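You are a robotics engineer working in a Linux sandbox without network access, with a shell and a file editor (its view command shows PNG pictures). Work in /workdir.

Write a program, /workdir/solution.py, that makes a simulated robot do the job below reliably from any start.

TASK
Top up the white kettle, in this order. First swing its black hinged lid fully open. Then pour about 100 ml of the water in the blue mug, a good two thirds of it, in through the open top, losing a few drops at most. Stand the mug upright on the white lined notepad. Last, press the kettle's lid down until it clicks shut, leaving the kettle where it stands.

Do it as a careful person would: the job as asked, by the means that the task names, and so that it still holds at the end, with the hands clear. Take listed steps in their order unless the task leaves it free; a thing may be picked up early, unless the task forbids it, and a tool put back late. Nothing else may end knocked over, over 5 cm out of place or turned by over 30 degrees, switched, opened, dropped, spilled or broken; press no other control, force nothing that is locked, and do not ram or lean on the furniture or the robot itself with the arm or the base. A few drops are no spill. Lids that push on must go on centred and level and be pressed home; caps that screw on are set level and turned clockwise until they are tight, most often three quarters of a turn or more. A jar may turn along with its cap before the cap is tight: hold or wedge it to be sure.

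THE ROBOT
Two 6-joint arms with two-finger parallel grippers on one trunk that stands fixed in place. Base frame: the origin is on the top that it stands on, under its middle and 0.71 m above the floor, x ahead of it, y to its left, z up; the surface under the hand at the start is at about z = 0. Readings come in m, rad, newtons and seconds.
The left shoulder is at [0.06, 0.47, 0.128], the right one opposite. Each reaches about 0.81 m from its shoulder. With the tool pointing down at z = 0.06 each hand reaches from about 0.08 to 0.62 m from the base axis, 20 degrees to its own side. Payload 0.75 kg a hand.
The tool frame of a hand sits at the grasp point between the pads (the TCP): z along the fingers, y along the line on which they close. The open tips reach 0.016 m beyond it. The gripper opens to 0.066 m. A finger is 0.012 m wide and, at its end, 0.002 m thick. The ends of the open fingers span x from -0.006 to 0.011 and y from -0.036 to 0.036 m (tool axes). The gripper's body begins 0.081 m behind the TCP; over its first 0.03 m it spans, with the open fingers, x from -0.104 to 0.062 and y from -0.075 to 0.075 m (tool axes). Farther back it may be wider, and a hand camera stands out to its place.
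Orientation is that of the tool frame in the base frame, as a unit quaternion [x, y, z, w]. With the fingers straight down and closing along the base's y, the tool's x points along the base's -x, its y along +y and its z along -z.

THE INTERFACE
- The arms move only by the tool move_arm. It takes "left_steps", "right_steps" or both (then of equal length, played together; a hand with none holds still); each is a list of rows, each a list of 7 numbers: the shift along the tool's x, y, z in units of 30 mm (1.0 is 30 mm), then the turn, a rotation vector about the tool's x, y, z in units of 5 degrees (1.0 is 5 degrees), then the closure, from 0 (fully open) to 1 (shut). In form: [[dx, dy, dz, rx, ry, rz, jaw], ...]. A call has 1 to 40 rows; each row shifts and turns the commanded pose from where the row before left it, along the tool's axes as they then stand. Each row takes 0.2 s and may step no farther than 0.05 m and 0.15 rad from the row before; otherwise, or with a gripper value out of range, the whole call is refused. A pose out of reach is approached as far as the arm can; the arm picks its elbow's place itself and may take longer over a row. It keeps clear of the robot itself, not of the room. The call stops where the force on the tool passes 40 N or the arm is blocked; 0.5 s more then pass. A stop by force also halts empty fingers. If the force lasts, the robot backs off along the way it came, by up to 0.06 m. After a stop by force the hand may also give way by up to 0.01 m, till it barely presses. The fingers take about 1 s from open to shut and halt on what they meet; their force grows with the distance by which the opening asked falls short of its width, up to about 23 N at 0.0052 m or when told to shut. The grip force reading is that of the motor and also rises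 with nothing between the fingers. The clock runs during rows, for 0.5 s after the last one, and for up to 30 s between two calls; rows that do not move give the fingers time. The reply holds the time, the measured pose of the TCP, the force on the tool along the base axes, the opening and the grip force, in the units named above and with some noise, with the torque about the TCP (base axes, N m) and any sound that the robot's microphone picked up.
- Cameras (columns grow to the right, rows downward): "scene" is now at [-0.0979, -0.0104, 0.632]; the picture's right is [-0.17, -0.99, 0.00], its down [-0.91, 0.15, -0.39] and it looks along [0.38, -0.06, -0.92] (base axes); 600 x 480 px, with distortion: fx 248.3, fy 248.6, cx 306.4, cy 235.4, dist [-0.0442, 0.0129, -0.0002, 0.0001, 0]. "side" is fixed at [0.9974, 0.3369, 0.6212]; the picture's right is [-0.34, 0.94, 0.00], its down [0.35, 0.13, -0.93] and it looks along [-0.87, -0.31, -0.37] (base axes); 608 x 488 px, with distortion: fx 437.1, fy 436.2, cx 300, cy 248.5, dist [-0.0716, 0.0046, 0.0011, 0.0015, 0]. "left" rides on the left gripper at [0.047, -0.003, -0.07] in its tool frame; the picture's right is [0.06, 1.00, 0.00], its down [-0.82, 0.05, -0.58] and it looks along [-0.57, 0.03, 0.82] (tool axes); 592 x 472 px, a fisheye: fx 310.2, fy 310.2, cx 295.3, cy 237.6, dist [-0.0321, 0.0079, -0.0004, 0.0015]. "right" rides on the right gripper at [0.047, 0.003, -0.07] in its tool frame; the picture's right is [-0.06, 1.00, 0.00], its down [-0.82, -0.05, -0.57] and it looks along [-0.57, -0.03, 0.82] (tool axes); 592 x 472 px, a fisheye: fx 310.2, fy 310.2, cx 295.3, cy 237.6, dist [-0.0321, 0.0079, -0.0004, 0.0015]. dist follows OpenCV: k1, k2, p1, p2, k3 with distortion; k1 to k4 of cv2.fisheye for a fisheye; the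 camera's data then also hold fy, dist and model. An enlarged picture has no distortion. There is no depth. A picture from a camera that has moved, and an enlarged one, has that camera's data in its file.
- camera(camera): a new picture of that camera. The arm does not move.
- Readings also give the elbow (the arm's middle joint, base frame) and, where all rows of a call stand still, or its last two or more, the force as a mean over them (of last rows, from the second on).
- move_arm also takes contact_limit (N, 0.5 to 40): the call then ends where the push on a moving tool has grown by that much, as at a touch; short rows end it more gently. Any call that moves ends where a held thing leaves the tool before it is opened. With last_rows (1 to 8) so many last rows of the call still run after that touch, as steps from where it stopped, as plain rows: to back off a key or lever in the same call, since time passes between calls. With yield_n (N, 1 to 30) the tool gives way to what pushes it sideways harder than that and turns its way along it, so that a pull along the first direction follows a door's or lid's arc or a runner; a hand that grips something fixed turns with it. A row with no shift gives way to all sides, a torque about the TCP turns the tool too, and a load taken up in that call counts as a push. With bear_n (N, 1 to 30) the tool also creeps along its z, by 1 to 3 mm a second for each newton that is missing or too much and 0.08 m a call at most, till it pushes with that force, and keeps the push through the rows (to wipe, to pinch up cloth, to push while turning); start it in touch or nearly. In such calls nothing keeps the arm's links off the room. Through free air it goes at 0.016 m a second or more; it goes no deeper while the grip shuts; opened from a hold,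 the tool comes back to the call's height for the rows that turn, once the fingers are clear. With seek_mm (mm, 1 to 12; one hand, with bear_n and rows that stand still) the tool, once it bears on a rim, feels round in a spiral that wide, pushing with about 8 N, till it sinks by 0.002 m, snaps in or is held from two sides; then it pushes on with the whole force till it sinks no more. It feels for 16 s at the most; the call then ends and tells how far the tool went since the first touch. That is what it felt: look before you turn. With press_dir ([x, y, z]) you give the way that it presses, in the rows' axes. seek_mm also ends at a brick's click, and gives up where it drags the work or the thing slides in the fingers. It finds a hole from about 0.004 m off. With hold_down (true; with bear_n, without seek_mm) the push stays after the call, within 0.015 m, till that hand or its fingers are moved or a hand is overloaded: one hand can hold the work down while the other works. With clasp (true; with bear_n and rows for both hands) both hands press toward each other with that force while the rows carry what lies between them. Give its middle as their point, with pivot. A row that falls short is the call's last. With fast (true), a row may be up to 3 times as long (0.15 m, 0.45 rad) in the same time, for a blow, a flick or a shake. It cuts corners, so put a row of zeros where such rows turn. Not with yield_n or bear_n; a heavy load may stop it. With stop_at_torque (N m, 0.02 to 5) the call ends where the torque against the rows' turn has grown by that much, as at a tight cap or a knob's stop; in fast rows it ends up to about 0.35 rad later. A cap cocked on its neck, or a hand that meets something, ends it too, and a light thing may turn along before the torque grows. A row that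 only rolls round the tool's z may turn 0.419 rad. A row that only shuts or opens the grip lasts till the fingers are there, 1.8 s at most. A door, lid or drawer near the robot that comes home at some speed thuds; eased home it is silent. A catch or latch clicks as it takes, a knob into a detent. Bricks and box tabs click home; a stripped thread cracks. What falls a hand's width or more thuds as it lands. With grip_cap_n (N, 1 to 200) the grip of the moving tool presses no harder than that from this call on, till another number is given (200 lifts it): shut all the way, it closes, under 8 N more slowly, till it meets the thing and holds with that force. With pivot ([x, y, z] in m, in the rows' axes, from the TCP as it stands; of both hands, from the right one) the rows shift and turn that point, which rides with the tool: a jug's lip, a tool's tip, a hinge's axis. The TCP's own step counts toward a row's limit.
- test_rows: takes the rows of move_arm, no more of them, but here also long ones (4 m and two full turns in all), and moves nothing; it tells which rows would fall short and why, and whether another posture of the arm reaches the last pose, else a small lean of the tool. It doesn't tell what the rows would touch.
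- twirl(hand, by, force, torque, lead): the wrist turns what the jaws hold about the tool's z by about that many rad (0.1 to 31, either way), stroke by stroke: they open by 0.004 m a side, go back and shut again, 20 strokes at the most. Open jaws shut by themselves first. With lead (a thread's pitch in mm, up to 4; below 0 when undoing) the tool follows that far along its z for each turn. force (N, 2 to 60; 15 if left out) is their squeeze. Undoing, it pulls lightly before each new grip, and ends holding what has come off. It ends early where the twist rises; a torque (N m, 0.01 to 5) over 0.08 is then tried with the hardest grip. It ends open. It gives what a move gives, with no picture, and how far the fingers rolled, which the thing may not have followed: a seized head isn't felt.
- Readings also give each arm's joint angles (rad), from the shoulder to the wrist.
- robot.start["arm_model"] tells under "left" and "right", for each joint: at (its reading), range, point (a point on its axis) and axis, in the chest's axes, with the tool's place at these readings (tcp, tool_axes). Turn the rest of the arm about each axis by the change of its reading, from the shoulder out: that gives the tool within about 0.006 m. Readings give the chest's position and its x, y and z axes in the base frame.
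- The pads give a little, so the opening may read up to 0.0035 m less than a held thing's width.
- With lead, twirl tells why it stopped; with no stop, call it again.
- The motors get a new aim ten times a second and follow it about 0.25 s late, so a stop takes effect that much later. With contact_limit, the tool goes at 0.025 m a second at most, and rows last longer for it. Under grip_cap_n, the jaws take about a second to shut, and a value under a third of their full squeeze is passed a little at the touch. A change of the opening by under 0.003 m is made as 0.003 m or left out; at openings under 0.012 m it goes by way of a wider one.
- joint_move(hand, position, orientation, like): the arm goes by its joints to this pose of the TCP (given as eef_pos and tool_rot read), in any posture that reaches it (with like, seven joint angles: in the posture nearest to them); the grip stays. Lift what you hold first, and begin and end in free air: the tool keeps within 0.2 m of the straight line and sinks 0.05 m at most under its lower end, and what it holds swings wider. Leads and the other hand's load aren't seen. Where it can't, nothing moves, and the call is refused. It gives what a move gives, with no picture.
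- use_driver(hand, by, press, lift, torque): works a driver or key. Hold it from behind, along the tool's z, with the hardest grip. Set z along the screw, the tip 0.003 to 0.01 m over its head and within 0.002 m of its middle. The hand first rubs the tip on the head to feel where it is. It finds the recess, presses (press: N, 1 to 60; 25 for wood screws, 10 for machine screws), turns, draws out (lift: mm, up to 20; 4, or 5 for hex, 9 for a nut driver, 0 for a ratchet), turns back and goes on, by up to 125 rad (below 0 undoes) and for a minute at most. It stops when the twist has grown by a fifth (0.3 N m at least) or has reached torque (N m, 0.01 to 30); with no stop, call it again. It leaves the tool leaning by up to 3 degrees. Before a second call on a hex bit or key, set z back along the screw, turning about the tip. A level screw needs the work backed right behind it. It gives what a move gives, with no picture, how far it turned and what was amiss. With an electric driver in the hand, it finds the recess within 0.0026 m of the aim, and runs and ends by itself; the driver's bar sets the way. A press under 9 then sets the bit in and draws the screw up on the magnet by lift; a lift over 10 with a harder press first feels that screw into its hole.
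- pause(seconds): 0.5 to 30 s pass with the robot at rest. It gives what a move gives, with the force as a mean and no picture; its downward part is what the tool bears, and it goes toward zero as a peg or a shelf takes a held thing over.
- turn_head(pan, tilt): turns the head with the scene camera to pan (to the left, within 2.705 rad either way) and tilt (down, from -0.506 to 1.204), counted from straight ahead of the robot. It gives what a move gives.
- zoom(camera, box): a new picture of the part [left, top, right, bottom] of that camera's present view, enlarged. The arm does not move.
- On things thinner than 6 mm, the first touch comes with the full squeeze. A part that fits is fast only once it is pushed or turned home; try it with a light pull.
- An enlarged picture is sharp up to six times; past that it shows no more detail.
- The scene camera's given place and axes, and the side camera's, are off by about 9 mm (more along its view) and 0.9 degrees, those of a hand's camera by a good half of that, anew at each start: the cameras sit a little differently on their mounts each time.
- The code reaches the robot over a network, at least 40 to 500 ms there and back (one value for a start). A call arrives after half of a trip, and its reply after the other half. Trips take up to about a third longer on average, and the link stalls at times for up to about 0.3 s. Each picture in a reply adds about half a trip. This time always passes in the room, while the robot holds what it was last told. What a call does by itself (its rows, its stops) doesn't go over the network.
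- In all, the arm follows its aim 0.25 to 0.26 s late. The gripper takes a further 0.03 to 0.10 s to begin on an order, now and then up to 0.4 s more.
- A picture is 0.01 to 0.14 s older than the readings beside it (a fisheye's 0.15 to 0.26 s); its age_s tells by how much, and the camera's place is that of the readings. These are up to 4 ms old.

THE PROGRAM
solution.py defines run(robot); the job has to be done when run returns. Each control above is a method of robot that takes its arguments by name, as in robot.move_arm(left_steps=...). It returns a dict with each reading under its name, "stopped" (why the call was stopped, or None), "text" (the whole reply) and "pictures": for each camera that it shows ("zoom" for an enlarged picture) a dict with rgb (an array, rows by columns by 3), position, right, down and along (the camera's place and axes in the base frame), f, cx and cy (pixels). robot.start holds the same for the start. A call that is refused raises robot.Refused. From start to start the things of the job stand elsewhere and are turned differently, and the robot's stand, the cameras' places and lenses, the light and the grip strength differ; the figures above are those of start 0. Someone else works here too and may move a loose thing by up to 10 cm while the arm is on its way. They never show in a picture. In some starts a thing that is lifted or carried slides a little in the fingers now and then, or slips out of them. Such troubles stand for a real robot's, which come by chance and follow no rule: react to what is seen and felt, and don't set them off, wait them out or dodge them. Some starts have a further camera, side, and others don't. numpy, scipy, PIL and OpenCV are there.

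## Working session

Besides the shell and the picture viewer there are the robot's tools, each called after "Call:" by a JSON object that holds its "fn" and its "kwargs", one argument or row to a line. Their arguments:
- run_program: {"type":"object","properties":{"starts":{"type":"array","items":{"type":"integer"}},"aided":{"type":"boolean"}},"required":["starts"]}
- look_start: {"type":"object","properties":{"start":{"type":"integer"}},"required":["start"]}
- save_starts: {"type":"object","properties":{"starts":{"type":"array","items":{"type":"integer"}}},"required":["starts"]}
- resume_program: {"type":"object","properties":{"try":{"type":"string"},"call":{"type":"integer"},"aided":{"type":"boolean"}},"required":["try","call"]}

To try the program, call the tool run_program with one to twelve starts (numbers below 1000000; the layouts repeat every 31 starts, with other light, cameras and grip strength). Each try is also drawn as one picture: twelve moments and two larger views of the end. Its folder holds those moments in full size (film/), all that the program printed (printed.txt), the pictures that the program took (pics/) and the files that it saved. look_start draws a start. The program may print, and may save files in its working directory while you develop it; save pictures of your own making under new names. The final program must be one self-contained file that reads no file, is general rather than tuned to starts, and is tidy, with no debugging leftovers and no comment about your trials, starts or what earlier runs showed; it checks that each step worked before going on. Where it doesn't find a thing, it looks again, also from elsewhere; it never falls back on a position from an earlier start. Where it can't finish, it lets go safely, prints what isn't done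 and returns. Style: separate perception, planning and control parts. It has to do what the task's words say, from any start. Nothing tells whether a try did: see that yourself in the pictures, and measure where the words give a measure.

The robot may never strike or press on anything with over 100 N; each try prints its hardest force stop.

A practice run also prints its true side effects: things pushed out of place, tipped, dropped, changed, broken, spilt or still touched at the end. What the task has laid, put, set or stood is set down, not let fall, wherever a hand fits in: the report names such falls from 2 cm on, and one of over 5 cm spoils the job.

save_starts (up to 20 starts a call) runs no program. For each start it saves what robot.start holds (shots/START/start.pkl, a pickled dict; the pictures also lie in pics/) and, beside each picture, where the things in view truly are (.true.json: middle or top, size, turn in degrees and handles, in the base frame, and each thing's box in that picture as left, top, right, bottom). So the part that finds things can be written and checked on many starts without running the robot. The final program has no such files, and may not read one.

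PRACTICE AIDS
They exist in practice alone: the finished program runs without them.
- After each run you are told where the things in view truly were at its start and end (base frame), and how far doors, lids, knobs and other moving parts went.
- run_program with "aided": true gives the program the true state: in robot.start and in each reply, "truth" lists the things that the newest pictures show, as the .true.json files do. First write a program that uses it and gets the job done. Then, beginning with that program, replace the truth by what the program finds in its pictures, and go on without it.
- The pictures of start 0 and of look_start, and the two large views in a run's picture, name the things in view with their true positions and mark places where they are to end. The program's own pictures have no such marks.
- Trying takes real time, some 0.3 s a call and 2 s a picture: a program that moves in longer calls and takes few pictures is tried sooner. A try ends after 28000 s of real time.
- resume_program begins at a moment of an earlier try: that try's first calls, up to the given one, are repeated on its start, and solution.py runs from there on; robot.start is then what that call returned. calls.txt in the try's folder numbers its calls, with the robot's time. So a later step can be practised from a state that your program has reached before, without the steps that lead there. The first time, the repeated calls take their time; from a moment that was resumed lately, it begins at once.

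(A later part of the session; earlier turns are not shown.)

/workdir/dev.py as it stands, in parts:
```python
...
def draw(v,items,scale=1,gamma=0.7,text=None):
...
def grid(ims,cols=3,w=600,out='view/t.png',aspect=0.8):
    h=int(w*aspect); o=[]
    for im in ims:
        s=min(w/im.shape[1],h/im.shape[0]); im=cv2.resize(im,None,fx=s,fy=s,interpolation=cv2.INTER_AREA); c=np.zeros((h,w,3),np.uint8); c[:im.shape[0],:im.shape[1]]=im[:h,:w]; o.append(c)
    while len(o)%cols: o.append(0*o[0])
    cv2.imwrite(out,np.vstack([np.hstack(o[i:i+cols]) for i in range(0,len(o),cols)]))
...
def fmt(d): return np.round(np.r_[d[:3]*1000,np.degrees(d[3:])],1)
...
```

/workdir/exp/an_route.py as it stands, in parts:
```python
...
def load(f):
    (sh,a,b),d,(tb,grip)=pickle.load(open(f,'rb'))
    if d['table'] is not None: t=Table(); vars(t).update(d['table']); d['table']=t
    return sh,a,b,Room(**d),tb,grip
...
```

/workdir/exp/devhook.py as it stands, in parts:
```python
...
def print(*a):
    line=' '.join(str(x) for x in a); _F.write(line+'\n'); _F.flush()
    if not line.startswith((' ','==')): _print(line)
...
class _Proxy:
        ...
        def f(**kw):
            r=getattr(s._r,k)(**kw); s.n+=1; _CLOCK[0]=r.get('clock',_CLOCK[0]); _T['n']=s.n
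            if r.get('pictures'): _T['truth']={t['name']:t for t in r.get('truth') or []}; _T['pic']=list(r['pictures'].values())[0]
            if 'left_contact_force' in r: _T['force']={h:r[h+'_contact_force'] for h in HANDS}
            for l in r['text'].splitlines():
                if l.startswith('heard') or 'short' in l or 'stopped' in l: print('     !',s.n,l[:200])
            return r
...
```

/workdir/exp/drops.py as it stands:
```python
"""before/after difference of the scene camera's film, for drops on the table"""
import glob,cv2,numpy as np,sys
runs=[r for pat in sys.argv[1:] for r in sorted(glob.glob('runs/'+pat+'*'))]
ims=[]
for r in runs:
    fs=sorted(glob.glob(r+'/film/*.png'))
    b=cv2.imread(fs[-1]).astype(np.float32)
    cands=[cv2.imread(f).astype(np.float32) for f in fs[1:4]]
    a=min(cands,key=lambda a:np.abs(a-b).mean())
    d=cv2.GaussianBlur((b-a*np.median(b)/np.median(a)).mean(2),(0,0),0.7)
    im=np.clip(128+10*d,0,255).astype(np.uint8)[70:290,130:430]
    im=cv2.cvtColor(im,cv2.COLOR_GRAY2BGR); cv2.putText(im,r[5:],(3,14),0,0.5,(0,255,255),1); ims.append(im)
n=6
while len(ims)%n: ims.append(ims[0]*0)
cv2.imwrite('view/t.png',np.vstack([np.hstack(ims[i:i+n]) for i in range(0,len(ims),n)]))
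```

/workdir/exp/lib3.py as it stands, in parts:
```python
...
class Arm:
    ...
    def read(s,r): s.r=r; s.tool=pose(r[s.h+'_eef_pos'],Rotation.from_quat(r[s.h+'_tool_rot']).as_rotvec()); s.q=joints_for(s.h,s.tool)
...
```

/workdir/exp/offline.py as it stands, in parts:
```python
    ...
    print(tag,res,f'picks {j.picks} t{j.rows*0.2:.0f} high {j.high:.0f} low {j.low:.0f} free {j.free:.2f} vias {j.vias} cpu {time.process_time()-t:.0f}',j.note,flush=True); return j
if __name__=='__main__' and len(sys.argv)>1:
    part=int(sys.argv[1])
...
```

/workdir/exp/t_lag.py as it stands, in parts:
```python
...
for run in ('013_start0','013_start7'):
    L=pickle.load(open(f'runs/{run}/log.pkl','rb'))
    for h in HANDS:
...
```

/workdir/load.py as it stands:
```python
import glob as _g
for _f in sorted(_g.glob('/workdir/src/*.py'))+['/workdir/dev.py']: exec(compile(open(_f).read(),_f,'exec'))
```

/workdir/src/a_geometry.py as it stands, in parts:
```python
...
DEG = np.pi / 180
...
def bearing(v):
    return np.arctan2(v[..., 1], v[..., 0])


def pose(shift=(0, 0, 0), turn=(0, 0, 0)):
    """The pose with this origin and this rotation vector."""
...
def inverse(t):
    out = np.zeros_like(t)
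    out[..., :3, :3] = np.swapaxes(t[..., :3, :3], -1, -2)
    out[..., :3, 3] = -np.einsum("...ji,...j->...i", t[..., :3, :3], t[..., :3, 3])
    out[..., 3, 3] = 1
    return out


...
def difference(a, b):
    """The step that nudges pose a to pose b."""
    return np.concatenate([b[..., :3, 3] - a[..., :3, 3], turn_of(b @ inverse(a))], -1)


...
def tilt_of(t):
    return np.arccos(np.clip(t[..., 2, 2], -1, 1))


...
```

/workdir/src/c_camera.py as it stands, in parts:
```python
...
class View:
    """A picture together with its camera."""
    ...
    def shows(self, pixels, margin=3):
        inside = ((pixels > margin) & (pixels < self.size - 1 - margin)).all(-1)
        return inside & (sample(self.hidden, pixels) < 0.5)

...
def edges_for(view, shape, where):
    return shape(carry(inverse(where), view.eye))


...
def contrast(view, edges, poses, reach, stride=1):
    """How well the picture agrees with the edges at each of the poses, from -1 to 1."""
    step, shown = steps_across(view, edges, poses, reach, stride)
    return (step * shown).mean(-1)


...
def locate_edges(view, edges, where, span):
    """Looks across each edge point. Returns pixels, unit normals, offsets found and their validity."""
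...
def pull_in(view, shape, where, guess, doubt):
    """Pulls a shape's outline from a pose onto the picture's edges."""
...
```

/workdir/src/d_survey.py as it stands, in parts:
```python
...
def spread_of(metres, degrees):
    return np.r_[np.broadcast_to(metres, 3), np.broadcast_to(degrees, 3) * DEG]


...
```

```bash
cd /workdir; sed -n '/== take_mug/,/== shut_lid/p' runs/034_start37/log.txt | grep -v " mv " | cut -c1-170; python exp/drops.py 034; grep -h -e "== tip" -e water_seen -e reached runs/034_start1*/log.txt
```

```text
== take_mug @31 right  cpu 20
  34 t70 right mug ok 0.90 n69 h0.53 err [-9.4  1.9 -0.5] tilt 0.0/0
  36 t73 right mug ok 0.95 n159 h0.53 err [-10.1   0.9  -0.5] tilt 0.0/0
  38 t75 right mug ok 0.95 n142 h0.53 err [-9.7  0.6 -0.5] tilt 0.0/0
    fingers right (0,) 0.0073
  42 t80 right mug ok 0.99 n92 h0.95 err [-10.8   0.1  -1.6] tilt 1.7/0 grip r34.8 z68.5 lean15.8
== gauge @42 right  cpu 23
  43 t80 right mug ok 1.00 n93 h1.0 err [-10.8   0.2  -1.7] tilt 1.8/0 grip r34.8 z68.5 lean16.0
    water_seen 138.35903899515176
== tip @43 right lip -155 askew -30 way 270 0.0 0.02 to 78.4 cpu 23
== carry_mug @43 right  cpu 23
  45 t83 right mug ok 1.00 n93 h1.0 err [-10.9   0.2  -1.2] tilt 0.5/2 grip r34.8 z68.6 lean15.8
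  48 t95 scene kettle ok 0.93 n76 h1.0 err [-4.5  2.9  0. ] tilt 0.0/0 yaw 0.5 lid 81.9 at [0.444, -0.004] 39.0
    lid_angle_seen 82.0
  49 t95 right mug ok 0.92 n119 h1.0 err [-3.3  5.8 -0.1] tilt 48.9/49 grip r34.7 z68.1 lean14.9
  53 t104 right mug ok 0.95 n93 h0.88 err [-3.9 -1.6 -4.1] tilt 74.9/75 grip r35.1 z64.1 lean21.5
   reached 74.91 holds 36.2
== gauge @57 right  cpu 26
== carry_mug @57 right  cpu 26
  59 t122 right mug ok 0.95 n93 h0.89 err [-9.7  2.6 -1.1] tilt 2.0/9 grip r34.9 z65.1 lean19.7
    water_seen 76.98327293796906
== tip @59 right lip -160 askew -30 way 270 -0.01 0.02 to 82.4 cpu 26
== carry_mug @59 right  cpu 26
  61 t131 scene kettle ok 0.94 n77 h1.0 err [-4.7  3.   0. ] tilt 0.0/0 yaw 0.4 lid 81.9 at [0.444, -0.004] 39.0
    lid_angle_seen 82.0
  62 t131 right mug ok 0.93 n95 h1.0 err [-5.1  1.1 -0.4] tilt 50.2/50 grip r34.6 z64.3 lean19.2
  66 t140 right mug ok 0.94 n94 h1.0 err [-3.1 -1.7 -4. ] tilt 82.1/82 grip r34.4 z64.3 lean19.2
   reached 82.11 holds 12.2
== gauge @70 right  cpu 28
== carry_mug @70 right  cpu 28
  72 t156 right mug ok 0.94 n93 h1.0 err [-9.9  3.7 -0.8] tilt 1.3/7 grip r34.1 z64.5 lean18.6
    water_seen 57.64815637125365
== tip @72 right lip -160 askew -30 way 270 -0.01 0.02 to 82.4 cpu 29
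== carry_mug @72 right  cpu 29
  74 t166 scene kettle ok 0.94 n78 h1.0 err [-4.8  3.1  0. ] tilt 0.0/0 yaw 0.3 lid 81.9 at [0.444, -0.004] 39.0
    lid_angle_seen 82.0
  75 t166 right mug ok 0.93 n93 h1.0 err [-5.7  0.2  0.6] tilt 49.9/50 grip r34.0 z63.7 lean19.1
  79 t175 right mug ok 0.95 n94 h1.0 err [-3.3 -2.1 -2.9] tilt 82.4/82 grip r33.8 z63.7 lean19.1
   reached 82.36 holds 11.5
== gauge @83 right  cpu 31
== carry_mug @83 right  cpu 31
  85 t191 right mug ok 0.94 n93 h1.0 err [-11.1   4.7   0.3] tilt 0.7/6 grip r33.6 z64.0 lean18.6
    water_seen 51.603895250393016
== tip @85 right lip -160 askew -30 way 270 -0.01 0.02 to 82.4 cpu 31
== carry_mug @85 right  cpu 31
  88 t202 scene kettle ok 0.92 n77 h1.0 err [-4.9  3.2  0. ] tilt 0.0/0 yaw 0.3 lid 81.9 at [0.444, -0.004] 39.0
    lid_angle_seen 82.0
  89 t202 right mug ok 0.94 n92 h1.0 err [-5.9 -0.   0.8] tilt 49.8/50 grip r33.6 z63.2 lean19.2
  94 t214 right mug ok 0.96 n93 h1.0 err [-3.9 -2.3 -2.8] tilt 82.1/82 grip r33.5 z63.2 lean19.2
   reached 82.1 holds 12.2
pour_water: too little water has left the mug
== take_stock @98   cpu 33
  99 t222 scene kettle ok 0.95 n78 h1.0 err [-4.9  3.3  0. ] tilt 0.0/0 yaw 0.3 lid 81.9 at [0.444, -0.004] 39.0
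  100 t222 scene pad ok 1.00 n80 h1.0 err [ 1.3  6.2 -0. ] tilt 0.0/0
== pour_water @101   cpu 34
== open_lid @101   cpu 34
== gauge @101 right  cpu 34
== carry_mug @101 right  cpu 34
  104 t233 right mug ok 0.94 n92 h1.0 err [-12.1   4.1  -0. ] tilt 0.7/7 grip r33.4 z63.6 lean18.9
    water_seen 49.07965772530931
== tip @104 right lip -161 askew -30 way 270 -0.01 0.02 to 82.4 cpu 35
== carry_mug @104 right  cpu 35
  106 t242 scene kettle ok 0.94 n78 h1.0 err [-4.7  3.1  0. ] tilt 0.0/0 yaw 0.2 lid 81.9 at [0.444, -0.004] 39.0
    lid_angle_seen 82.0
  107 t242 right mug ok 0.92 n90 h0.96 err [-6.2 -0.3  1.1] tilt 50.1/51 grip r33.4 z63.0 lean19.1
  111 t252 right mug ok 0.95 n93 h1.0 err [-3.9 -2.6 -3.2] tilt 82.5/83 grip r33.3 z63.0 lean19.2
   reached 82.53 holds 11.1
== gauge @115 right  cpu 36
== carry_mug @115 right  cpu 36
  117 t268 right mug ok 0.94 n91 h1.0 err [-11.6   3.9   0.4] tilt 0.6/8 grip r33.2 z63.3 lean18.8
    water_seen 54.453365935744145
== tip @117 right lip -161 askew -30 way 270 -0.01 0.02 to 82.4 cpu 37
== carry_mug @117 right  cpu 37
  119 t276 scene kettle ok 0.94 n78 h1.0 err [-4.8  3.1  0. ] tilt 0.0/0 yaw 0.2 lid 81.9 at [0.444, -0.004] 39.0
    lid_angle_seen 82.0
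  120 t276 right mug ok 0.94 n90 h0.96 err [-5.9 -0.   1.7] tilt 50.4/51 grip r33.2 z62.9 lean18.5
  124 t286 right mug ok 0.96 n93 h1.0 err [-4.3 -2.9 -3.4] tilt 82.2/82 grip r33.1 z62.6 lean19.1
   reached 82.18 holds 12.0
== gauge @128 right  cpu 39
== carry_mug @128 right  cpu 39
  131 t305 right mug ok 0.95 n90 h1.0 err [-12.4   3.7   1. ] tilt 0.6/8 grip r33.1 z62.9 lean18.8
    water_seen 45.820073330532175
poured about 93 of 138 ml
== stand_mug @131   cpu 40
  132 t305 scene pad ok 1.00 n53 h1.0 err [1.2 6.3 0. ] tilt 0.0/0
== set_down @132 right  cpu 40
== carry_mug @132 right  cpu 40
  134 t307 right mug ok 0.95 n90 h1.0 err [-12.1   3.9   1.2] tilt 0.3/8 grip r33.1 z62.9 lean18.8
  135 t307 scene pad ok 1.00 n53 h1.0 err [1.3 6.2 0. ] tilt 0.0/0
  140 t313 right mug ok 0.95 n90 h1.0 err [-12.7   3.7   1.3] tilt 0.2/8 grip r33.0 z62.4 lean19.2
    fingers right (0.04,) 0.0395
  143 t319 right mug NO 0.92 n167 h0.0 err [ 3.5 -1.4 -0.5] tilt 0.0/0
  143 t319 right mug NO 0.92 n167 h0.0 err [ 3.5 -1.4 -0.5] tilt 0.0/0
  144 t319 scene mug NO 0.68 n80 h0.03 err [ 3.5 -1.4 -0.5] tilt 0.0/0
  144 t319 scene mug NO 0.69 n81 h0.03 err [ 3.5 -1.4 -0.5] tilt 0.0/0
stand_mug: the mug is not where it was
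== take_stock @144   cpu 42
  145 t319 scene kettle ok 0.76 n129 h1.0 err [-4.7  3.2  0. ] tilt 0.0/0 yaw 0.2 lid 81.9 at [0.444, -0.004] 39.0
  146 t319 scene mug NO 0.70 n82 h0.09 err [ 3.5 -1.4 -0.5] tilt 0.0/0
  147 t319 scene mug ok 0.77 n62 h1.0 err [-1.4  7.1 -0.5] tilt 0.0/0
  148 t319 scene pad ok 1.00 n56 h1.0 err [1.4 6.2 0. ] tilt 0.0/0
== stand_mug @149   cpu 44
  150 t319 scene pad ok 1.00 n56 h1.0 err [1.5 6.1 0. ] tilt 0.0/0
== shut_lid @150   cpu 44
    water_seen 139.27713390228203
== tip @43 right lip -82 askew 30 way 80 0.0 0.012 to 78.1 cpu 27
   reached 78.7 holds 22.6
    water_seen 36.24460049655028
    water_seen 135.1386439508364
== tip @44 right lip -154 askew -30 way 280 0.0 0.012 to 79.2 cpu 28
   reached 79.37 holds 20.4
    water_seen 35.77656401213202
    water_seen 137.53933132032998
== tip @68 left lip 101 askew -30 way 290 0.012 0.012 to 78.6 cpu 30
   reached 79.86 holds 18.8
    water_seen 34.601310428842204
    water_seen 134.44023107092798
== tip @71 left lip 136 askew 0 way 260 0.0 0.02 to 79.4 cpu 29
   reached 80.21 holds 17.7
    water_seen 33.465393189954774
    water_seen 132.35048668426717
== tip @41 right lip -153 askew -30 way 280 0.0 0.012 to 79.9 cpu 25
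   reached 79.94 holds 18.6
    water_seen 29.120383422163464
```

View /workdir/view/t.png

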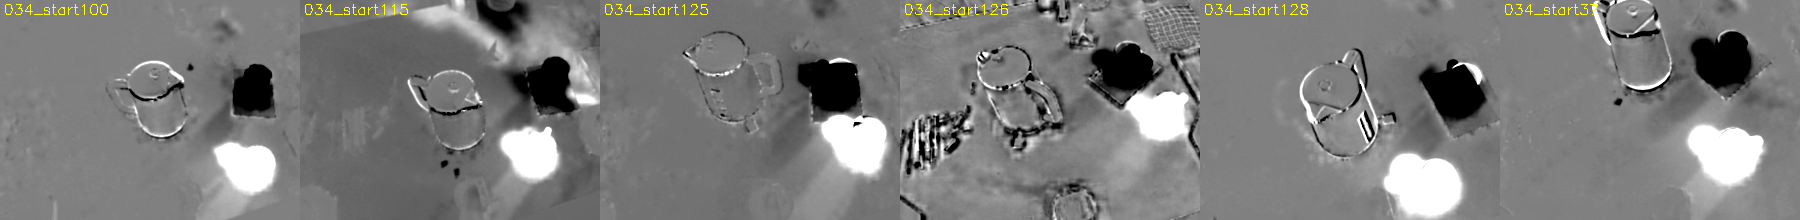

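```bash
cd /workdir && cat dev.py | head -70; cat src/c_outlines.py | sed -n '1,200p'
```

```text
import json,pickle,glob,os,sys,time
def pic(path):
    p=json.load(open(path[:-4]+'.json')); p['rgb']=cv2.imread(path)[...,::-1].copy(); return p
def draw(v,items,scale=1,gamma=0.7,text=None):
    im=(255*(v.rgb[...,::-1]/255.)**gamma).astype(np.uint8); im[v.hidden>0,2]=np.minimum(im[v.hidden>0,2].astype(int)+35,255); im=cv2.resize(im,None,fx=scale,fy=scale,interpolation=cv2.INTER_CUBIC)
    for i,P in enumerate(items):
        if isinstance(P,tuple): P=carry(P[1],edges_for(v,*P).point)
        uv=v.project(P) if np.shape(P)[-1]==3 else P
        for u in (np.reshape(uv,(-1,2))+0.5)*scale-0.5:
            if np.all(np.abs(u)<5000): cv2.circle(im,(int(u[0]*16),int(u[1]*16)),18,[(0,255,255),(0,0,255),(0,255,0),(255,0,255),(255,255,0)][i%5],-1,cv2.LINE_AA,4)
    if text: cv2.putText(im,text,(5,22),0,0.7,(0,255,0),2)
    return im
def grid(ims,cols=3,w=600,out='view/t.png',aspect=0.8):
    h=int(w*aspect); o=[]
    for im in ims:
        s=min(w/im.shape[1],h/im.shape[0]); im=cv2.resize(im,None,fx=s,fy=s,interpolation=cv2.INTER_AREA); c=np.zeros((h,w,3),np.uint8); c[:im.shape[0],:im.shape[1]]=im[:h,:w]; o.append(c)
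    while len(o)%cols: o.append(0*o[0])
    cv2.imwrite(out,np.vstack([np.hstack(o[i:i+cols]) for i in range(0,len(o),cols)]))
def mug_truth(t):
    a=np.radians(t['yaw']); c=np.array(t['centre'])-0.019*heading(a); return pose([c[0],c[1],max(0,t['foot_top_z'][0])],Z*a)
def kettle_truth(T):
    L=T['kettle lid']; k=T['kettle']; a=np.radians(k['yaw'])
    c=(np.array(L['pivot'])-0.0585*heading(a)+np.array(k['centre'])-0.028*heading(a))/2
    return pose([c[0],c[1],0],Z*a)
def pad_truth(t): return pose([t['centre'][0],t['centre'][1],0],Z*np.radians(t['yaw']))
def shot_truth(s):
    T={}
    for f in glob.glob(f'shots/{s}/pics/*.true.json'):
        for t in json.load(open(f))['things']: T.setdefault(t['name'],t)
    return T
def fmt(d): return np.round(np.r_[d[:3]*1000,np.degrees(d[3:])],1)
np.set_printoptions(suppress=True,linewidth=200)
STARTS=[s for s in range(34) if s not in (3,8,29)]
def scatter(x,y,c=None,mark=None,title='',w=500,h=380):
    im=np.full((h,w,3),255,np.uint8); x0,x1,y0,y1=min(x),max(x),min(y),max(y); x1+=1e-9; y1+=1e-9
    P=lambda a,b:(int(40+(a-x0)/(x1-x0)*(w-55)),int(h-25-(b-y0)/(y1-y0)*(h-50)))
    for t in np.linspace(0,1,5):
        a,b=x0+t*(x1-x0),y0+t*(y1-y0); cv2.putText(im,f'{a:.3g}',(P(a,y0)[0]-18,h-6),0,0.4,(0,0,0)); cv2.putText(im,f'{b:.2g}',(0,P(x0,b)[1]),0,0.4,(0,0,0))
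    if y0<0<y1: cv2.line(im,P(x0,0),P(x1,0),(200,200,200))
    for i in range(len(x)):
        k=0 if c is None else float(np.clip(c[i],-1,1)); col=(int(128-127*k),int(160*(1-abs(k))),int(128+127*k))
        cv2.drawMarker(im,P(x[i],y[i]),col,cv2.MARKER_TILTED_CROSS,8,1) if mark is not None and mark[i] else cv2.circle(im,P(x[i],y[i]),2,col,-1)
    cv2.putText(im,title,(50,15),0,0.5,(0,0,0)); return im
# =====================================================================================
# Perception: the outlines of the things. A shape turns an eye's place into Edges.
# =====================================================================================

FINGER_HULL = np.array([(0, 0, 0.016), (0.011, 0, 0.016), (0.0095, 0.003, 0.016), (0.016, 0.017, -0.015),
                        (0.022, 0.04, -0.033), (0.03, 0.045, -0.05), (0.03, 0, -0.05), (-0.03, 0, -0.058),
                        (-0.03, 0.045, -0.058), (-0.017, 0.002, -0.03)])


def all_round(count):
    return np.linspace(0, 2 * np.pi, count, endpoint=False)


def hoops(*rings):
    """Points on level rings, each given by its radius and height."""
    return np.concatenate([radius * heading(all_round(16)) + height * Z for radius, height in rings])


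MUG_HULLS = [hoops((0.038, 0), (0.04, MUG_HEIGHT)),
             np.r_[MUG_HANDLE * [1.1, 1, 1] + 0.009 * Y, MUG_HANDLE * [1.1, 1, 1] - 0.009 * Y]]


def kettle_hulls(lid_angle):
    handle = kettle_handle_line() * [1.1, 1, 1.06]
    return [np.r_[hoops((0.079, 0), (0.059, KETTLE_HEIGHT)), [(-0.08, 0, KETTLE_HEIGHT)]],
            np.r_[handle + 0.012 * Y, handle - 0.012 * Y],
            carry(lid_at(lid_angle), hoops((0.058, 0.195), (0.03, 0.225)))]


def mirrored(points, gap):
    """Points of a finger, for both fingers."""
    return [(points + Y * gap / 2) * [1, side, 1] for side in (1, -1)]


def finger_shape(gap):
    lines = [((0.0095, 0.002, 0.016), (0.0157, 0.0154, -0.015), 14, X + Z),
             ((0, 0, 0.016), (-0.0171, 0.0047, -0.03), 16, -Y), ((0.011, 0, 0.016), (0, 0, 0.016), 4, -Y)]

    def shape(eye):
        edges = Edges(eye)
        for first, last, count, side in lines:
            for line, flip in zip(mirrored(np.linspace(first, last, count + 2)[1:-1], gap), (1, -1)):
                edges.add(DARK, line, line[-1] - line[0], side * [1, flip, 1])
        return edges

    return shape


def mug_shape(eye):
    edges, near = Edges(eye), bearing(eye)
    handle, squeeze = between(MUG_HANDLE, 2), np.array([1, HANDLE_SECTION[0] / HANDLE_SECTION[1], 1])

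    def beside_handle(points, normals):
        beside = points + 0.001 * normals
        misses = np.cross((handle[:, None] - beside) * squeeze, unit((eye - beside) * squeeze))
        return np.linalg.norm(misses, axis=-1).min(0) > HANDLE_SECTION[0]

    close = np.linalg.norm(eye - MUG_HEIGHT * Z) < 0.14
    rim, outside = all_round(100 if close else 60), radius_of(eye) / (0.0369 + 0.022 * eye[2])
    edges.add_arc(BLUE, 0.0374, MUG_HEIGHT, rim, side=(-1, 0))
    if close:
        far_rim = rim[outside * np.cos(rim - near) < 0.9]
        edges.add_arc(BLUE, 0.0382, MUG_HEIGHT - 0.001, far_rim, tube=0.001, keep=beside_handle)
    if outside > 1.1:
        z = np.linspace(0.012, 0.088, 16)
        for side in (1, -1):
            edges.add(BLUE, z[:, None] * Z, Z, heading(near + side * np.pi / 2), 0.0369 + 0.022 * z, beside_handle)
        front = np.linspace(-0.8, 0.8, 20) * np.arccos(0.037 / radius_of(eye))
        edges.add_arc(BLUE, 0.034, 0.0057, near + front, side=(1, -1), tube=0.003, keep=beside_handle)

    def beside_all(points, normals):
        rays = edges.rays(points, np.arange(-0.12, 0.12, 0.004))
        beside_body = (radius_of(rays) > 0.041) | (np.abs(rays[..., 2] - 0.0475) > 0.049)
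        return beside_handle(points, normals) & beside_body.all(0)

    tangent = np.gradient(handle, axis=0)[2:-2]
    across = unit(np.cross(tangent, (eye - handle[2:-2]) * squeeze)) / squeeze * HANDLE_SECTION[0]
    for side in (across, -across):
        edges.add(BLUE, handle[2:-2] + side, tangent, side, keep=beside_all, handle=True)
    return edges


def kettle_handle_line():
    bend = np.linspace(0, np.pi / 2, 5)
    line = np.r_[np.linspace([0.069, 0.179], [0.0934, 0.179], 3, endpoint=False),
                 [0.0934, 0.1523] + 0.0267 * np.c_[np.sin(bend), np.cos(bend)],
                 np.linspace([0.1201, 0.1523], [0.1248, 0.0759], 9)[1:-1],
                 [0.0908, 0.0759] + 0.034 * np.c_[np.cos(bend), -np.sin(bend)], [[0.086, 0.0419]]]
    return np.insert(line, 1, 0, axis=1)


def kettle_shape(lid_angle, body=True):
    """The black parts of the kettle, with the lid at this angle; or of the lid alone."""
    lid, handle = lid_at(lid_angle), kettle_handle_line()

    def shape(eye):
        edges = Edges(eye)

        def against_light(points, normals, margin=0.0025, mouth_is_dark=True):
            """Whether the edge is in sight, with nothing black beside it."""
            beside = points + margin * normals
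            rays = edges.rays(beside, np.arange(-0.15, 0.15, 0.0025))
            dark = ((from_lid(carry(inverse(lid), rays)) < 0) | (from_kettle_handle(rays) < 0)).any(0)
            if mouth_is_dark and eye[2] > KETTLE_HEIGHT + 0.001:
                hit = beside + (eye - beside) * (0.195 - beside[:, 2:]) / (eye[2] - beside[:, 2:])
                dark |= (radius_of(hit) < 0.054) | (radius_of(hit + 0.05 * X) < 0.025)
            return ~dark & (from_kettle_body(edges.rays(points, np.arange(0.008, 0.2, 0.004))) > -0.002).all(0)

        def uncovered(points, normals):
            """Whether the mouth's edge shows: all round if the lid is up, else at the spout."""
            return against_light(points, normals, mouth_is_dark=False) & ((points[:, 0] < -0.046) | (lid_angle > 0.5))

        rim = np.linspace(-2.33, 2.33, 50)
        edges.add_arc(DARK, 0.055, 0.1982, rim, tube=0.0035, frame=lid, keep=against_light)
        edges.add_arc(DARK, 0.038, 0.2069, all_round(20), (0.2, 1), frame=lid, keep=against_light)
        edges.add_arc(DARK, 0.006, 0.2213, all_round(16), (1, 0.5), 0.0055, lid @ pose(-0.015 * X), against_light)
        if lid_angle > 0.5:
            edges.add_arc(DARK, 0.053, 0.1937, rim[::2], (1, -1), frame=lid, keep=against_light)
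            cut = carry(lid, np.linspace([-0.0435, -0.033, 0.2], [-0.0435, 0.033, 0.2], 10))
            edges.add(DARK, cut, Y, -lid[:3, 0], keep=against_light)
        if not body:
            return edges
        rise = unit(eye - KETTLE_HEIGHT * Z)[2]
        if rise > 0.3:
            turns = all_round(64)
            spout = 0.0201 * np.exp(-(np.abs(turns - np.pi) / 0.309) ** 1.91)
            mouth = heading(turns) * (0.0552 + spout)[:, None] + 0.1954 * Z
            edges.add(DARK, mouth, np.roll(mouth, -1, 0) - np.roll(mouth, 1, 0), heading(turns), keep=uncovered)
        girth = np.linspace(0.0115, 0.0105, len(handle))
        edges.add_handle(DARK, handle, girth, lambda points, normals: against_light(points, normals, 0.005))
        if unit(eye - 0.077 * heading(bearing(eye)))[2] < 0.93:
            front = bearing(eye) + np.linspace(-1.1, 1.1, 20)
            edges.add_arc(DARK, 0.076, 0.001, front, (1, -1), keep=against_light)
            edges.add_arc(DARK, 0.0775, 0.0186, front, (-1, 1), keep=against_light)
        return edges

    return shape


def pad_shape(eye):
    """The edges of the top sheet, which is lighter than what lies round it."""
    edges = Edges(eye)
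    corners = np.array([(1, 1, 2), (-1, 1, 2), (-1, -1, 2), (1, -1, 2)]) * PAD_SIZE / 2
    for first, last in zip(corners, np.roll(corners, 1, 0)):
        edges.add(DARK, np.linspace(first, last, 24)[2:-2], last - first, -(first + last) * [1, 1, 0])
    return edges
```

```bash
cd /workdir && sed -n '60,230p' src/c_camera.py
```

```text
        cv2.fillConvexPoly(self.hidden, hull, 1)
        cv2.polylines(self.hidden, [hull], True, 1, 7)

    def hide_balls(self, spheres):
        ring = heading(np.arange(12) * 30 * DEG) @ self.pose[:3, :3].T
        for sphere in spheres:
            self.hide(sphere[:3] + 1.15 * sphere[3] * ring)

    def shows(self, pixels, margin=3):
        inside = ((pixels > margin) & (pixels < self.size - 1 - margin)).all(-1)
        return inside & (sample(self.hidden, pixels) < 0.5)

    def values(self, channel, pixels):
        """Channel values at pixels; the last axis but one runs along the channel numbers."""
        out = np.zeros(pixels.shape[:-1], np.float32)
        for number, image in enumerate(self.channels):
            mine = channel == number
            if mine.any():
                out[..., mine] = sample(image, pixels[..., mine, :])
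        return out


def sample(image, pixels):
    grid = np.clip(pixels, -1e4, 1e4).astype(np.float32).reshape(-1, pixels.shape[-2], 2)
    out = cv2.remap(image, grid[..., 0], grid[..., 1], cv2.INTER_LINEAR, borderMode=cv2.BORDER_REPLICATE)
    return out.reshape(pixels.shape[:-1] + image.shape[2:])


class Edges:
    """Points on the edges that a thing shows to an eye, in the thing's own frame.

    Each has a tangent and a normal that points to the side where its channel is lower."""

    def __init__(self, eye):
        self.eye = eye
        self.point = self.tangent = self.normal = np.zeros((0, 3))
        self.channel, self.handle = np.zeros(0, int), np.zeros(0, bool)

    def add(self, channel, centre, tangent, side, radius=0.0, keep=None, handle=False):
        """Adds the silhouette, on the given side, of a tube along the centre points."""
        tangent = unit(np.broadcast_to(tangent, centre.shape))
        sight = self.eye - centre
        sight = sight - tangent * (sight * tangent).sum(1, keepdims=True)
        normal = np.cross(tangent, unit(sight))
        normal *= np.where((normal * side).sum(1, keepdims=True) < 0, -1, 1)
        radius = np.reshape(radius, (-1, 1))
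        lean = np.minimum(radius / np.linalg.norm(sight, axis=1, keepdims=True), 0.99)
        point = centre + radius * (normal * np.sqrt(1 - lean**2) + unit(sight) * lean)
        seen = np.ones(len(point), bool) if keep is None else keep(point, normal)
        self.point = np.r_[self.point, point[seen]]
        self.tangent = np.r_[self.tangent, tangent[seen]]
        self.normal = np.r_[self.normal, normal[seen]]
        self.channel = np.r_[self.channel, np.full(seen.sum(), channel)]
        self.handle = np.r_[self.handle, np.full(seen.sum(), handle)]

    def add_arc(self, channel, radius, height, bearings, side=(1, 0), tube=0.0, frame=np.eye(4), keep=None):
        """Adds part of a ring round the frame's z axis; side is (outward, upward)."""
        out, up = heading(bearings) @ frame[:3, :3].T, frame[:3, 2]
        centre = frame[:3, 3] + out * radius + up * height
        self.add(channel, centre, np.cross(up, out), side[0] * out + side[1] * up, tube, keep)

    def add_handle(self, channel, centre, radius, keep):
        """Adds both silhouettes of a bent tube."""
        tangent = np.gradient(centre, axis=0)
        for side in (1, -1):
            self.add(channel, centre, tangent, side * np.cross(tangent, self.eye - centre), radius, keep, handle=True)

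    def rays(self, points, lengths):
        """Samples along the lines of sight through the points, by their way toward the eye."""
        return points + lengths[:, None, None] * unit(self.eye - points)


def edges_for(view, shape, where):
    return shape(carry(inverse(where), view.eye))


def steps_across(view, edges, poses, reach, stride=1):
    """For each pose and edge point: the picture's step across it, from -1 to 1, and whether it is in sight."""
    point, normal, channel = edges.point[::stride], edges.normal[::stride], edges.channel[::stride]
    inner = view.project(carry(poses, point - reach * normal))
    outer = view.project(carry(poses, point + reach * normal))
    return np.tanh(view.values(channel, inner) - view.values(channel, outer)), view.shows(inner) & view.shows(outer)


def contrast(view, edges, poses, reach, stride=1):
    """How well the picture agrees with the edges at each of the poses, from -1 to 1."""
    step, shown = steps_across(view, edges, poses, reach, stride)
    return (step * shown).mean(-1)


def search(view, shape, guess, doubt, count=600):
    """Random search round a guess for the pose at which a shape's outline stands out most.

    doubt is the covariance of the step from the guess to the truth."""
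    rng = np.random.default_rng(0)
    root = np.linalg.cholesky(doubt)
    draws = np.r_[np.zeros((1, 6)), rng.normal(size=(3 * count, 6))]
    for reach in (0.012, 0.009, 0.007, 0.005, 0.004, 0.003, 0.002, 0.0015, 0.001):
        edges = edges_for(view, shape, nudged(guess, root @ draws[0]))
        score = contrast(view, edges, nudged(guess, draws @ root.T), reach) - 0.003 * (draws**2).sum(1)
        elite = draws[np.argsort(-score)[:30]]
        picks = rng.integers(0, len(elite), (3, count))
        scale = root.T @ np.diag((reach * np.repeat([0.4, 8], 3)) ** -2.0) @ root
        jitter = rng.normal(size=(count, 6)) @ np.linalg.inv(np.linalg.cholesky(scale + np.eye(6)))
        draws = np.r_[elite, elite[picks[0] // 2] + 0.5 * (elite[picks[1]] - elite[picks[2]]) + jitter]
    return nudged(guess, root @ draws[0])


def locate_edges(view, edges, where, span):
    """Looks across each edge point. Returns pixels, unit normals, offsets found and their validity."""
    pixel = view.project(carry(where, edges.point))
    along = unit(view.project(carry(where, edges.point + 1e-4 * edges.tangent)) - pixel)
    across = along[:, ::-1] * [1, -1]
    outward = view.project(carry(where, edges.point + 1e-4 * edges.normal)) - pixel
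    across *= np.where((across * outward).sum(1, keepdims=True) < 0, -1, 1)
    offsets = np.arange(-span - 1, span + 1.01, 0.5)
    profile = view.values(edges.channel, pixel + offsets[:, None, None] * across)
    drop, offsets = profile[:-4] - profile[4:], offsets[2:-2]
    best = np.argmax(drop * (1 - 0.6 * (offsets[:, None] / span) ** 2), 0).clip(1, len(offsets) - 2)
    before, peak, after = (drop[best + k, np.arange(len(best))] for k in (-1, 0, 1))
    found = offsets[best] + np.clip(0.25 * (before - after) / np.minimum(before - 2 * peak + after, -1e-6), -0.5, 0.5)
    valid = (peak > 0.15) & view.shows(pixel) & view.shows(pixel + found[:, None] * across)
    return pixel, across, found, valid


class Fit:
    """A fitted pose with its covariance. Of the edge points in sight, hits tells which lie on true edges."""

    def __init__(self, where, doubt, hits, handle):
        self.pose, self.doubt = where, doubt
        self.count, self.share = hits.sum(), hits.sum() / max(len(hits), 1)
        self.handle_share = hits[handle].mean() if handle.sum() >= 8 else 1.0
        self.good = self.count >= 15 and self.share >= max(0.6, 0.9 - 0.01 * self.count) and self.handle_share >= 0.4


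def fit_shape(view, shape, guess, doubt):
    """Finds a shape's outline near a guess."""
    fits = [pull_in(view, shape, where, guess, doubt) for where in (guess, search(view, shape, guess, doubt))]
    return max(fits, key=lambda fit: fit.count * fit.share)


def pull_in(view, shape, where, guess, doubt):
    """Pulls a shape's outline from a pose onto the picture's edges."""
    sureness = np.linalg.inv(doubt)
    for span in (8, 6, 4, 3, 3):
        edges = edges_for(view, shape, where)
        pixel, across, found, valid = locate_edges(view, edges, where, span)
        moved = view.project(carry(nudged(where, np.eye(6) * 1e-5), edges.point))
        slope = ((moved - pixel) * across).sum(-1).T / 1e-5
        step, off = np.zeros(6), difference(guess, where)
        for scale in np.array([1.0, 0.6, 0.4, 0.3, 0.3]) * span:
            weight = 0.3 * valid / (1 + ((found - slope @ step) / scale) ** 2) ** 2
            normal = (slope.T * weight) @ slope + sureness
            step = np.linalg.solve(normal, (slope.T * weight) @ found - sureness @ off)
        where = nudged(where, step)
    tolerance = 1.0 + 0.0005 * view.focal[0] / np.linalg.norm(carry(where, edges.point) - view.eye, axis=1)
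    hits, shown = valid & (np.abs(found - slope @ step) < tolerance), view.shows(pixel)
    return Fit(where, np.linalg.inv(normal), hits[shown], edges.handle[shown])


def likely_places(view, shape, spots, count=5):
    """The upright poses on these spots at which a shape's outline stands out most, best first."""
    poses = pose(spots[:, None], np.arange(24)[:, None] * 15 * DEG * Z).reshape(-1, 4, 4)
    eyes = carry(inverse(poses), view.eye)
    cells = np.round(eyes[:, :2] / (0.25 * view.eye[2])) @ [1, 1000]
    score = np.zeros(len(poses))
    for cell in np.unique(cells):
        mine = np.flatnonzero(cells == cell)
        score[mine] = contrast(view, shape(eyes[mine].mean(0)), poses[mine], 0.009, stride=2)
    places = []
    for _ in range(count):
```

```bash
cd /workdir && python - <<'E'
exec(open('load.py').read())
L=pickle.load(open('runs/034_start37/log.pkl','rb'))
E={e['n']:e for e in L if e['name']=='mug'}
ims=[]
for n in (43,49,53,59,62,131):
    e=E[n]; v=View(e['pic']); v.pose=e['pose']; v.hidden[:]=np.unpackbits(e['hidden'])[:v.hidden.size].reshape(v.hidden.shape)
    t=e['truth']['mug']; print(n,{k:t[k] for k in t if k not in('box',)},'est yaw',bearing(e['place'][:3,0])/DEG,tilt_of(e['place'])/DEG)
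    ims.append(draw(v,[(mug_shape,e['place'])],1.5,text=str(n)))
grid(ims,3,660)
E
```

```text
43 {'name': 'mug', 'centre': [0.087, -0.185, 0.048], 'size': [0.116, 0.078, 0.095], 'yaw': -95.0, 'tilt': 0, 'foot_top_z': [0.0, 0.095], 'handles': [[0.083, -0.238, 0.055]]} est yaw -93.62048500025132 1.7963146647749635
49 {'name': 'mug', 'centre': [0.337, 0.023, 0.299], 'size': [0.116, 0.078, 0.095], 'yaw': 93.0, 'tilt': 49, 'foot_top_z': [0.216, 0.383], 'handles': [[0.339, 0.058, 0.341]]} est yaw 94.01052471358167 48.943129559957285
53 {'name': 'mug', 'centre': [0.376, 0.016, 0.274], 'size': [0.116, 0.078, 0.095], 'yaw': 72.0, 'tilt': 75, 'foot_top_z': [0.196, 0.352], 'handles': [[0.388, 0.031, 0.324]]} est yaw 76.55579337478126 74.91405004440854
59 {'name': 'mug', 'centre': [0.359, -0.252, 0.1], 'size': [0.116, 0.078, 0.095], 'yaw': 100.0, 'tilt': 9, 'foot_top_z': [0.045, 0.156], 'handles': [[0.348, -0.2, 0.112]]} est yaw 100.54783623941972 2.0169344657662776
62 {'name': 'mug', 'centre': [0.343, 0.018, 0.305], 'size': [0.116, 0.078, 0.095], 'yaw': 99.0, 'tilt': 50, 'foot_top_z': [0.224, 0.386], 'handles': [[0.341, 0.049, 0.35]]} est yaw 99.90916127096608 50.20910693675162
131 {'name': 'mug', 'centre': [0.363, -0.255, 0.096], 'size': [0.116, 0.078, 0.095], 'yaw': 101.0, 'tilt': 8, 'foot_top_z': [0.041, 0.151], 'handles': [[0.352, -0.203, 0.107]]} est yaw 99.78648293181654 0.5983022141605461
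```

View /workdir/view/t.png

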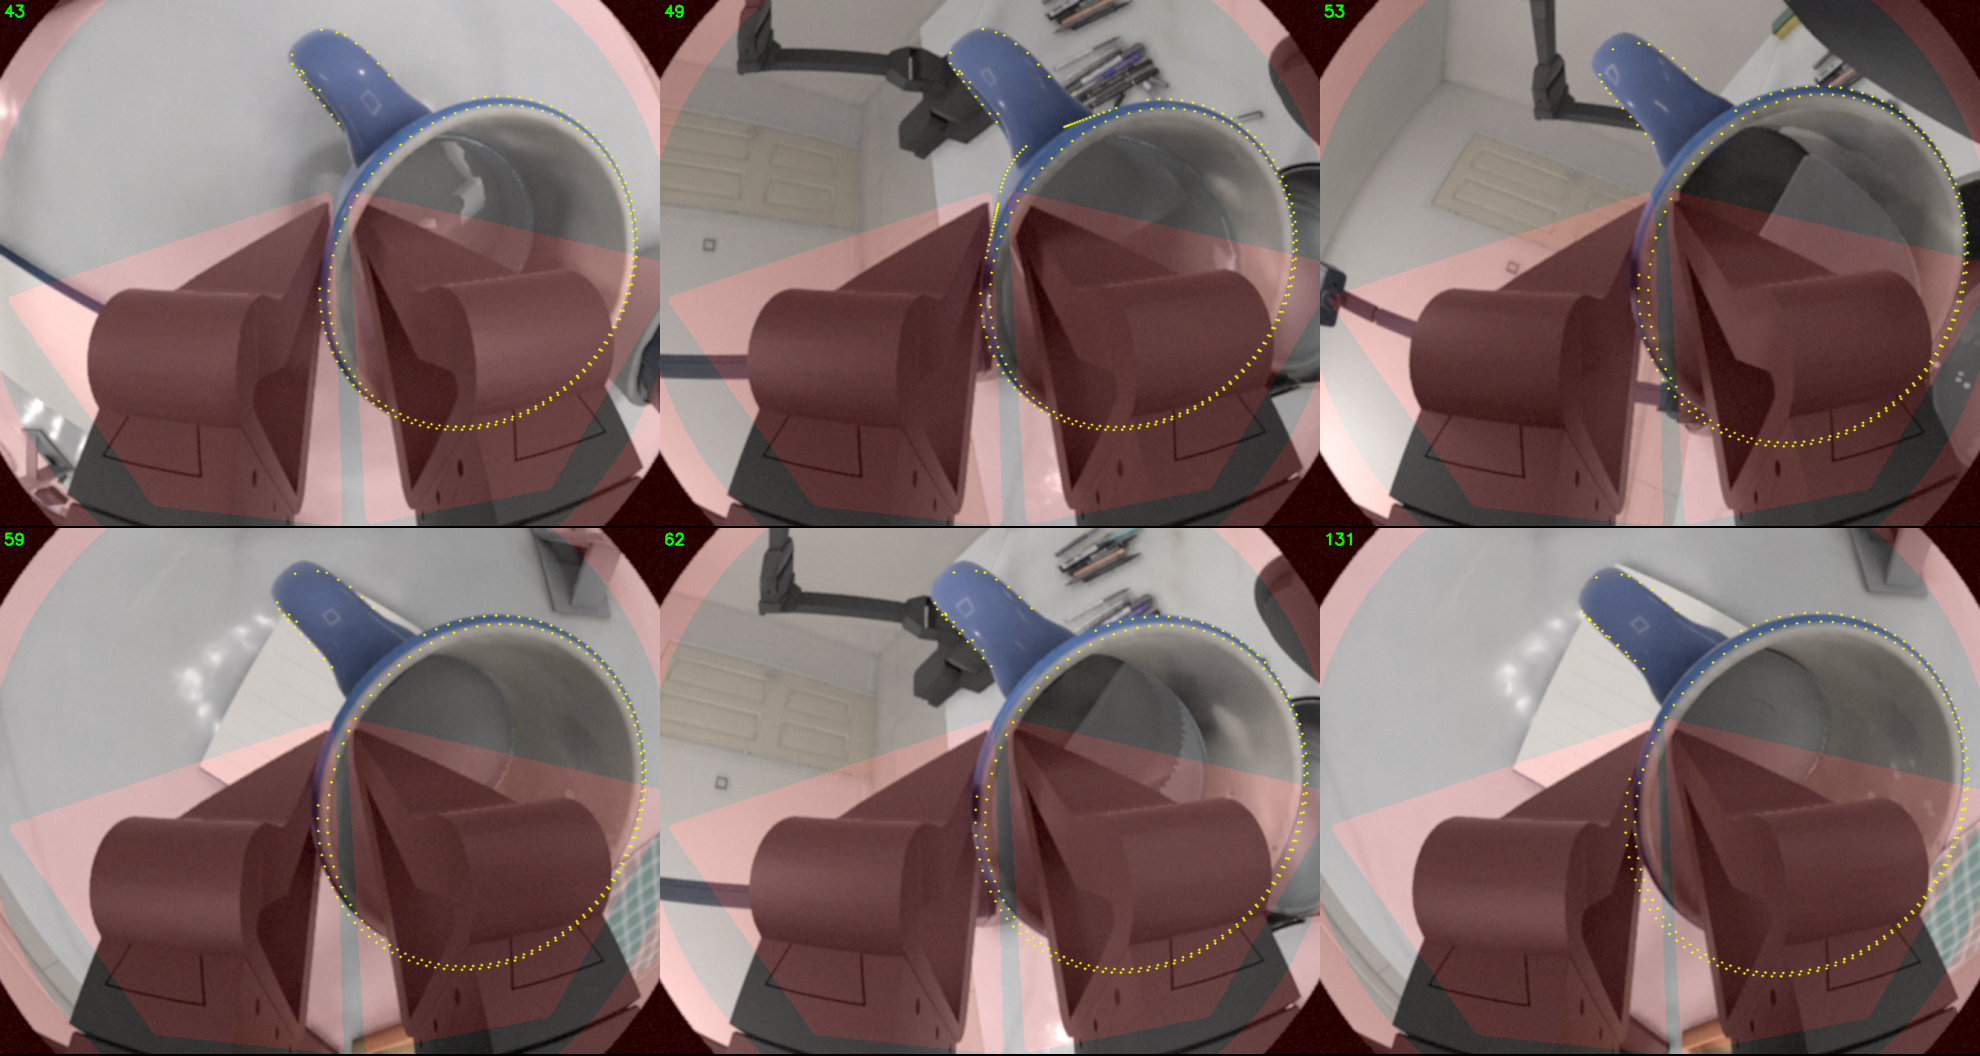

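```bash
cd /workdir && cat > exp/t_lean.py <<'E'
exec(open('load.py').read())
def views(run):
    L=pickle.load(open(f'runs/{run}/log.pkl','rb'))
    for e in L:
        if e['name']=='mug' and e['holder']==e['cam']:
            v=View(e['pic']); v.pose=e['pose']; v.hidden[:]=np.unpackbits(e['hidden'])[:v.hidden.size].reshape(v.hidden.shape); yield e,v
def rms(v,P):
    E=edges_for(v,mug_shape,P); px,ac,f,ok=locate_edges(v,E,P,3); sh=v.shows(px)
    return f"n{sh.sum()} ok{ok.sum()} rms {np.sqrt(np.mean(np.minimum(f[ok],2)**2)):.2f} handle {np.sqrt(np.mean(np.minimum(f[ok&E.handle],2)**2)):.2f}/{(ok&E.handle).sum()}/{(sh&E.handle).sum()} c {contrast(v,E,P,0.001):.3f}"
if __name__=='__main__':
    V=list(views('034_start37')); rel=inverse(V[2][0]['pose'])@V[2][0]['place']
    for e,v in V[:9]+V[-2:]:
        g=v.pose@rel; D=np.diag(spread_of(0.001,1)**2); f=pull_in(v,mug_shape,g,g,D)
        print(e['n'],'true',e['truth']['mug']['tilt'],'| run',f"{tilt_of(e['place'])/DEG:.1f}",rms(v,e['fit']),'| kept',f"{tilt_of(f.pose)/DEG:.1f} {f.count} {f.share:.2f}",rms(v,f.pose),fmt(difference(inverse(v.pose)@f.pose,inverse(v.pose)@e['fit'])))
E
python exp/t_lean.py; for r in runs/034_start1*; do echo $r; grep -h "grip r" $r/log.txt | awk '{print $(NF-4),$(NF-1),$NF}' | tr '\n' ';'; echo; done
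```

```text
42 true 0 | run 1.7 n93 ok93 rms 0.93 handle 0.77/20/20 c 0.335 | kept 1.8 92 0.99 n93 ok93 rms 0.99 handle 0.86/20/20 c 0.337 [-0.  0. -0.  0.  0. -0.]
43 true 0 | run 1.8 n93 ok93 rms 0.91 handle 0.71/20/20 c 0.337 | kept 1.8 93 1.00 n93 ok93 rms 0.91 handle 0.74/20/20 c 0.336 [ 0.   0.2  0.  -0.1  0.   0. ]
45 true 2 | run 0.5 n93 ok93 rms 0.92 handle 0.69/20/20 c 0.336 | kept 0.5 93 1.00 n93 ok93 rms 0.90 handle 0.68/20/20 c 0.336 [ 0.  0.  0. -0.  0.  0.]
49 true 49 | run 48.9 n129 ok124 rms 1.17 handle 1.28/20/20 c 0.341 | kept 49.3 114 0.91 n125 ok119 rms 1.12 handle 1.01/17/17 c 0.339 [ 0.2 -0.7 -0.2  0.5  0.2  0. ]
53 true 75 | run 74.9 n98 ok95 rms 1.50 handle 1.75/16/17 c 0.325 | kept 76.7 64 0.67 n94 ok73 rms 1.71 handle 1.50/4/18 c 0.213 [ 0.6  8.1  0.3 -5.2  0.9 -3.6]
59 true 9 | run 2.0 n98 ok95 rms 1.40 handle 1.83/19/19 c 0.348 | kept 5.3 74 0.77 n95 ok74 rms 1.43 handle nan/0/18 c 0.256 [ 0.   5.1  0.6 -3.4  1.  -4.2]
62 true 50 | run 50.2 n101 ok94 rms 1.09 handle 1.28/23/23 c 0.355 | kept 51.3 74 0.77 n95 ok75 rms 1.52 handle 2.00/1/18 c 0.254 [-0.6  5.  -0.6 -2.9  1.3 -4.3]
66 true 82 | run 82.1 n100 ok94 rms 1.15 handle 1.08/23/23 c 0.347 | kept 83.6 67 0.72 n93 ok71 rms 1.72 handle 1.31/3/18 c 0.227 [ 0.2  5.1 -1.1 -2.7  1.8 -3.4]
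72 true 7 | run 1.3 n99 ok93 rms 1.09 handle 1.08/23/23 c 0.346 | kept 3.2 72 0.77 n93 ok74 rms 1.47 handle 0.56/1/18 c 0.247 [-0.4  3.8 -0.7 -2.1  1.7 -4.1]
134 true 8 | run 0.3 n95 ok91 rms 1.18 handle 1.31/23/23 c 0.339 | kept 2.5 69 0.76 n92 ok70 rms 1.32 handle nan/0/17 c 0.249 [-1.9  5.2 -1.7 -2.6  2.  -6.3]
140 true 8 | run 0.2 n95 ok91 rms 1.18 handle 1.25/23/23 c 0.341 | kept 2.7 72 0.79 n92 ok73 rms 1.41 handle 2.49/2/17 c 0.247 [-2.3  6.  -1.9 -3.1  2.1 -6.9]
runs/034_start100
3.4/4 z66.9 lean16.0;3.5/4 z67.1 lean16.1;4.6/5 z70.3 lean11.2;52.7/55 z69.7 lean8.4;78.7/80 z69.7 lean8.9;0.4/2 z69.4 lean8.8;0.5/2 z69.3 lean8.7;0.6/0 z68.8 lean9.2;
runs/034_start115
1.8/2 z68.7 lean15.0;1.9/2 z68.7 lean15.0;2.1/2 z69.2 lean12.8;50.5/51 z68.8 lean13.0;79.4/79 z68.5 lean13.4;0.5/0 z68.9 lean13.0;0.3/0 z68.6 lean13.2;0.2/0 z68.5 lean13.5;
runs/034_start125
2.1/2 z68.8 lean15.5;2.2/1 z67.0 lean17.7;3.3/2 z67.0 lean18.6;1.5/5 z66.1 lean19.8;1.8/2 z67.9 lean14.5;1.8/2 z67.8 lean14.5;1.3/2 z68.6 lean13.0;51.1/52 z69.0 lean9.8;79.9/80 z68.9 lean10.0;2.2/2 z68.6 lean9.9;6.2/7 z69.0 lean5.0;2.2/3 z67.9 lean4.3;2.5/3 z66.6 lean15.2;3.7/4 z67.7 lean11.6;4.4/4 z68.0 lean11.2;0.4/0 z67.6 lean11.7;
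runs/034_start126
1.8/2 z66.8 lean14.6;2.4/3 z68.1 lean12.3;2.7/3 z67.6 lean12.5;0.4/0 z67.2 lean12.8;3.0/3 z67.5 lean13.8;2.9/3 z67.6 lean14.1;3.1/4 z68.7 lean10.7;50.7/55 z64.7 lean3.7;80.2/79 z63.9 lean4.3;0.4/8 z63.9 lean4.3;0.4/8 z63.9 lean4.3;8.9/8 z68.6 lean4.4;0.4/1 z69.4 lean4.5;1.7/1 z69.6 lean6.7;0.6/0 z69.1 lean14.7;0.2/1 z69.1 lean14.9;0.2/1 z69.4 lean14.6;0.6/0 z69.3 lean14.2;
runs/034_start128
1.1/0 z67.6 lean15.4;1.8/0 z67.1 lean16.2;0.4/2 z67.5 lean14.8;50.4/51 z67.4 lean14.3;79.9/81 z66.9 lean14.1;0.2/1 z67.6 lean13.9;0.3/1 z67.5 lean13.6;2.9/1 z66.0 lean16.6;
numpy/_core/fromnumeric.py:3860: RuntimeWarning: Mean of empty slice.
  return _methods._mean(a, axis=axis, dtype=dtype,
numpy/_core/_methods.py:144: RuntimeWarning: invalid value encountered in scalar divide
  ret = ret.dtype.type(ret / rcount)
```

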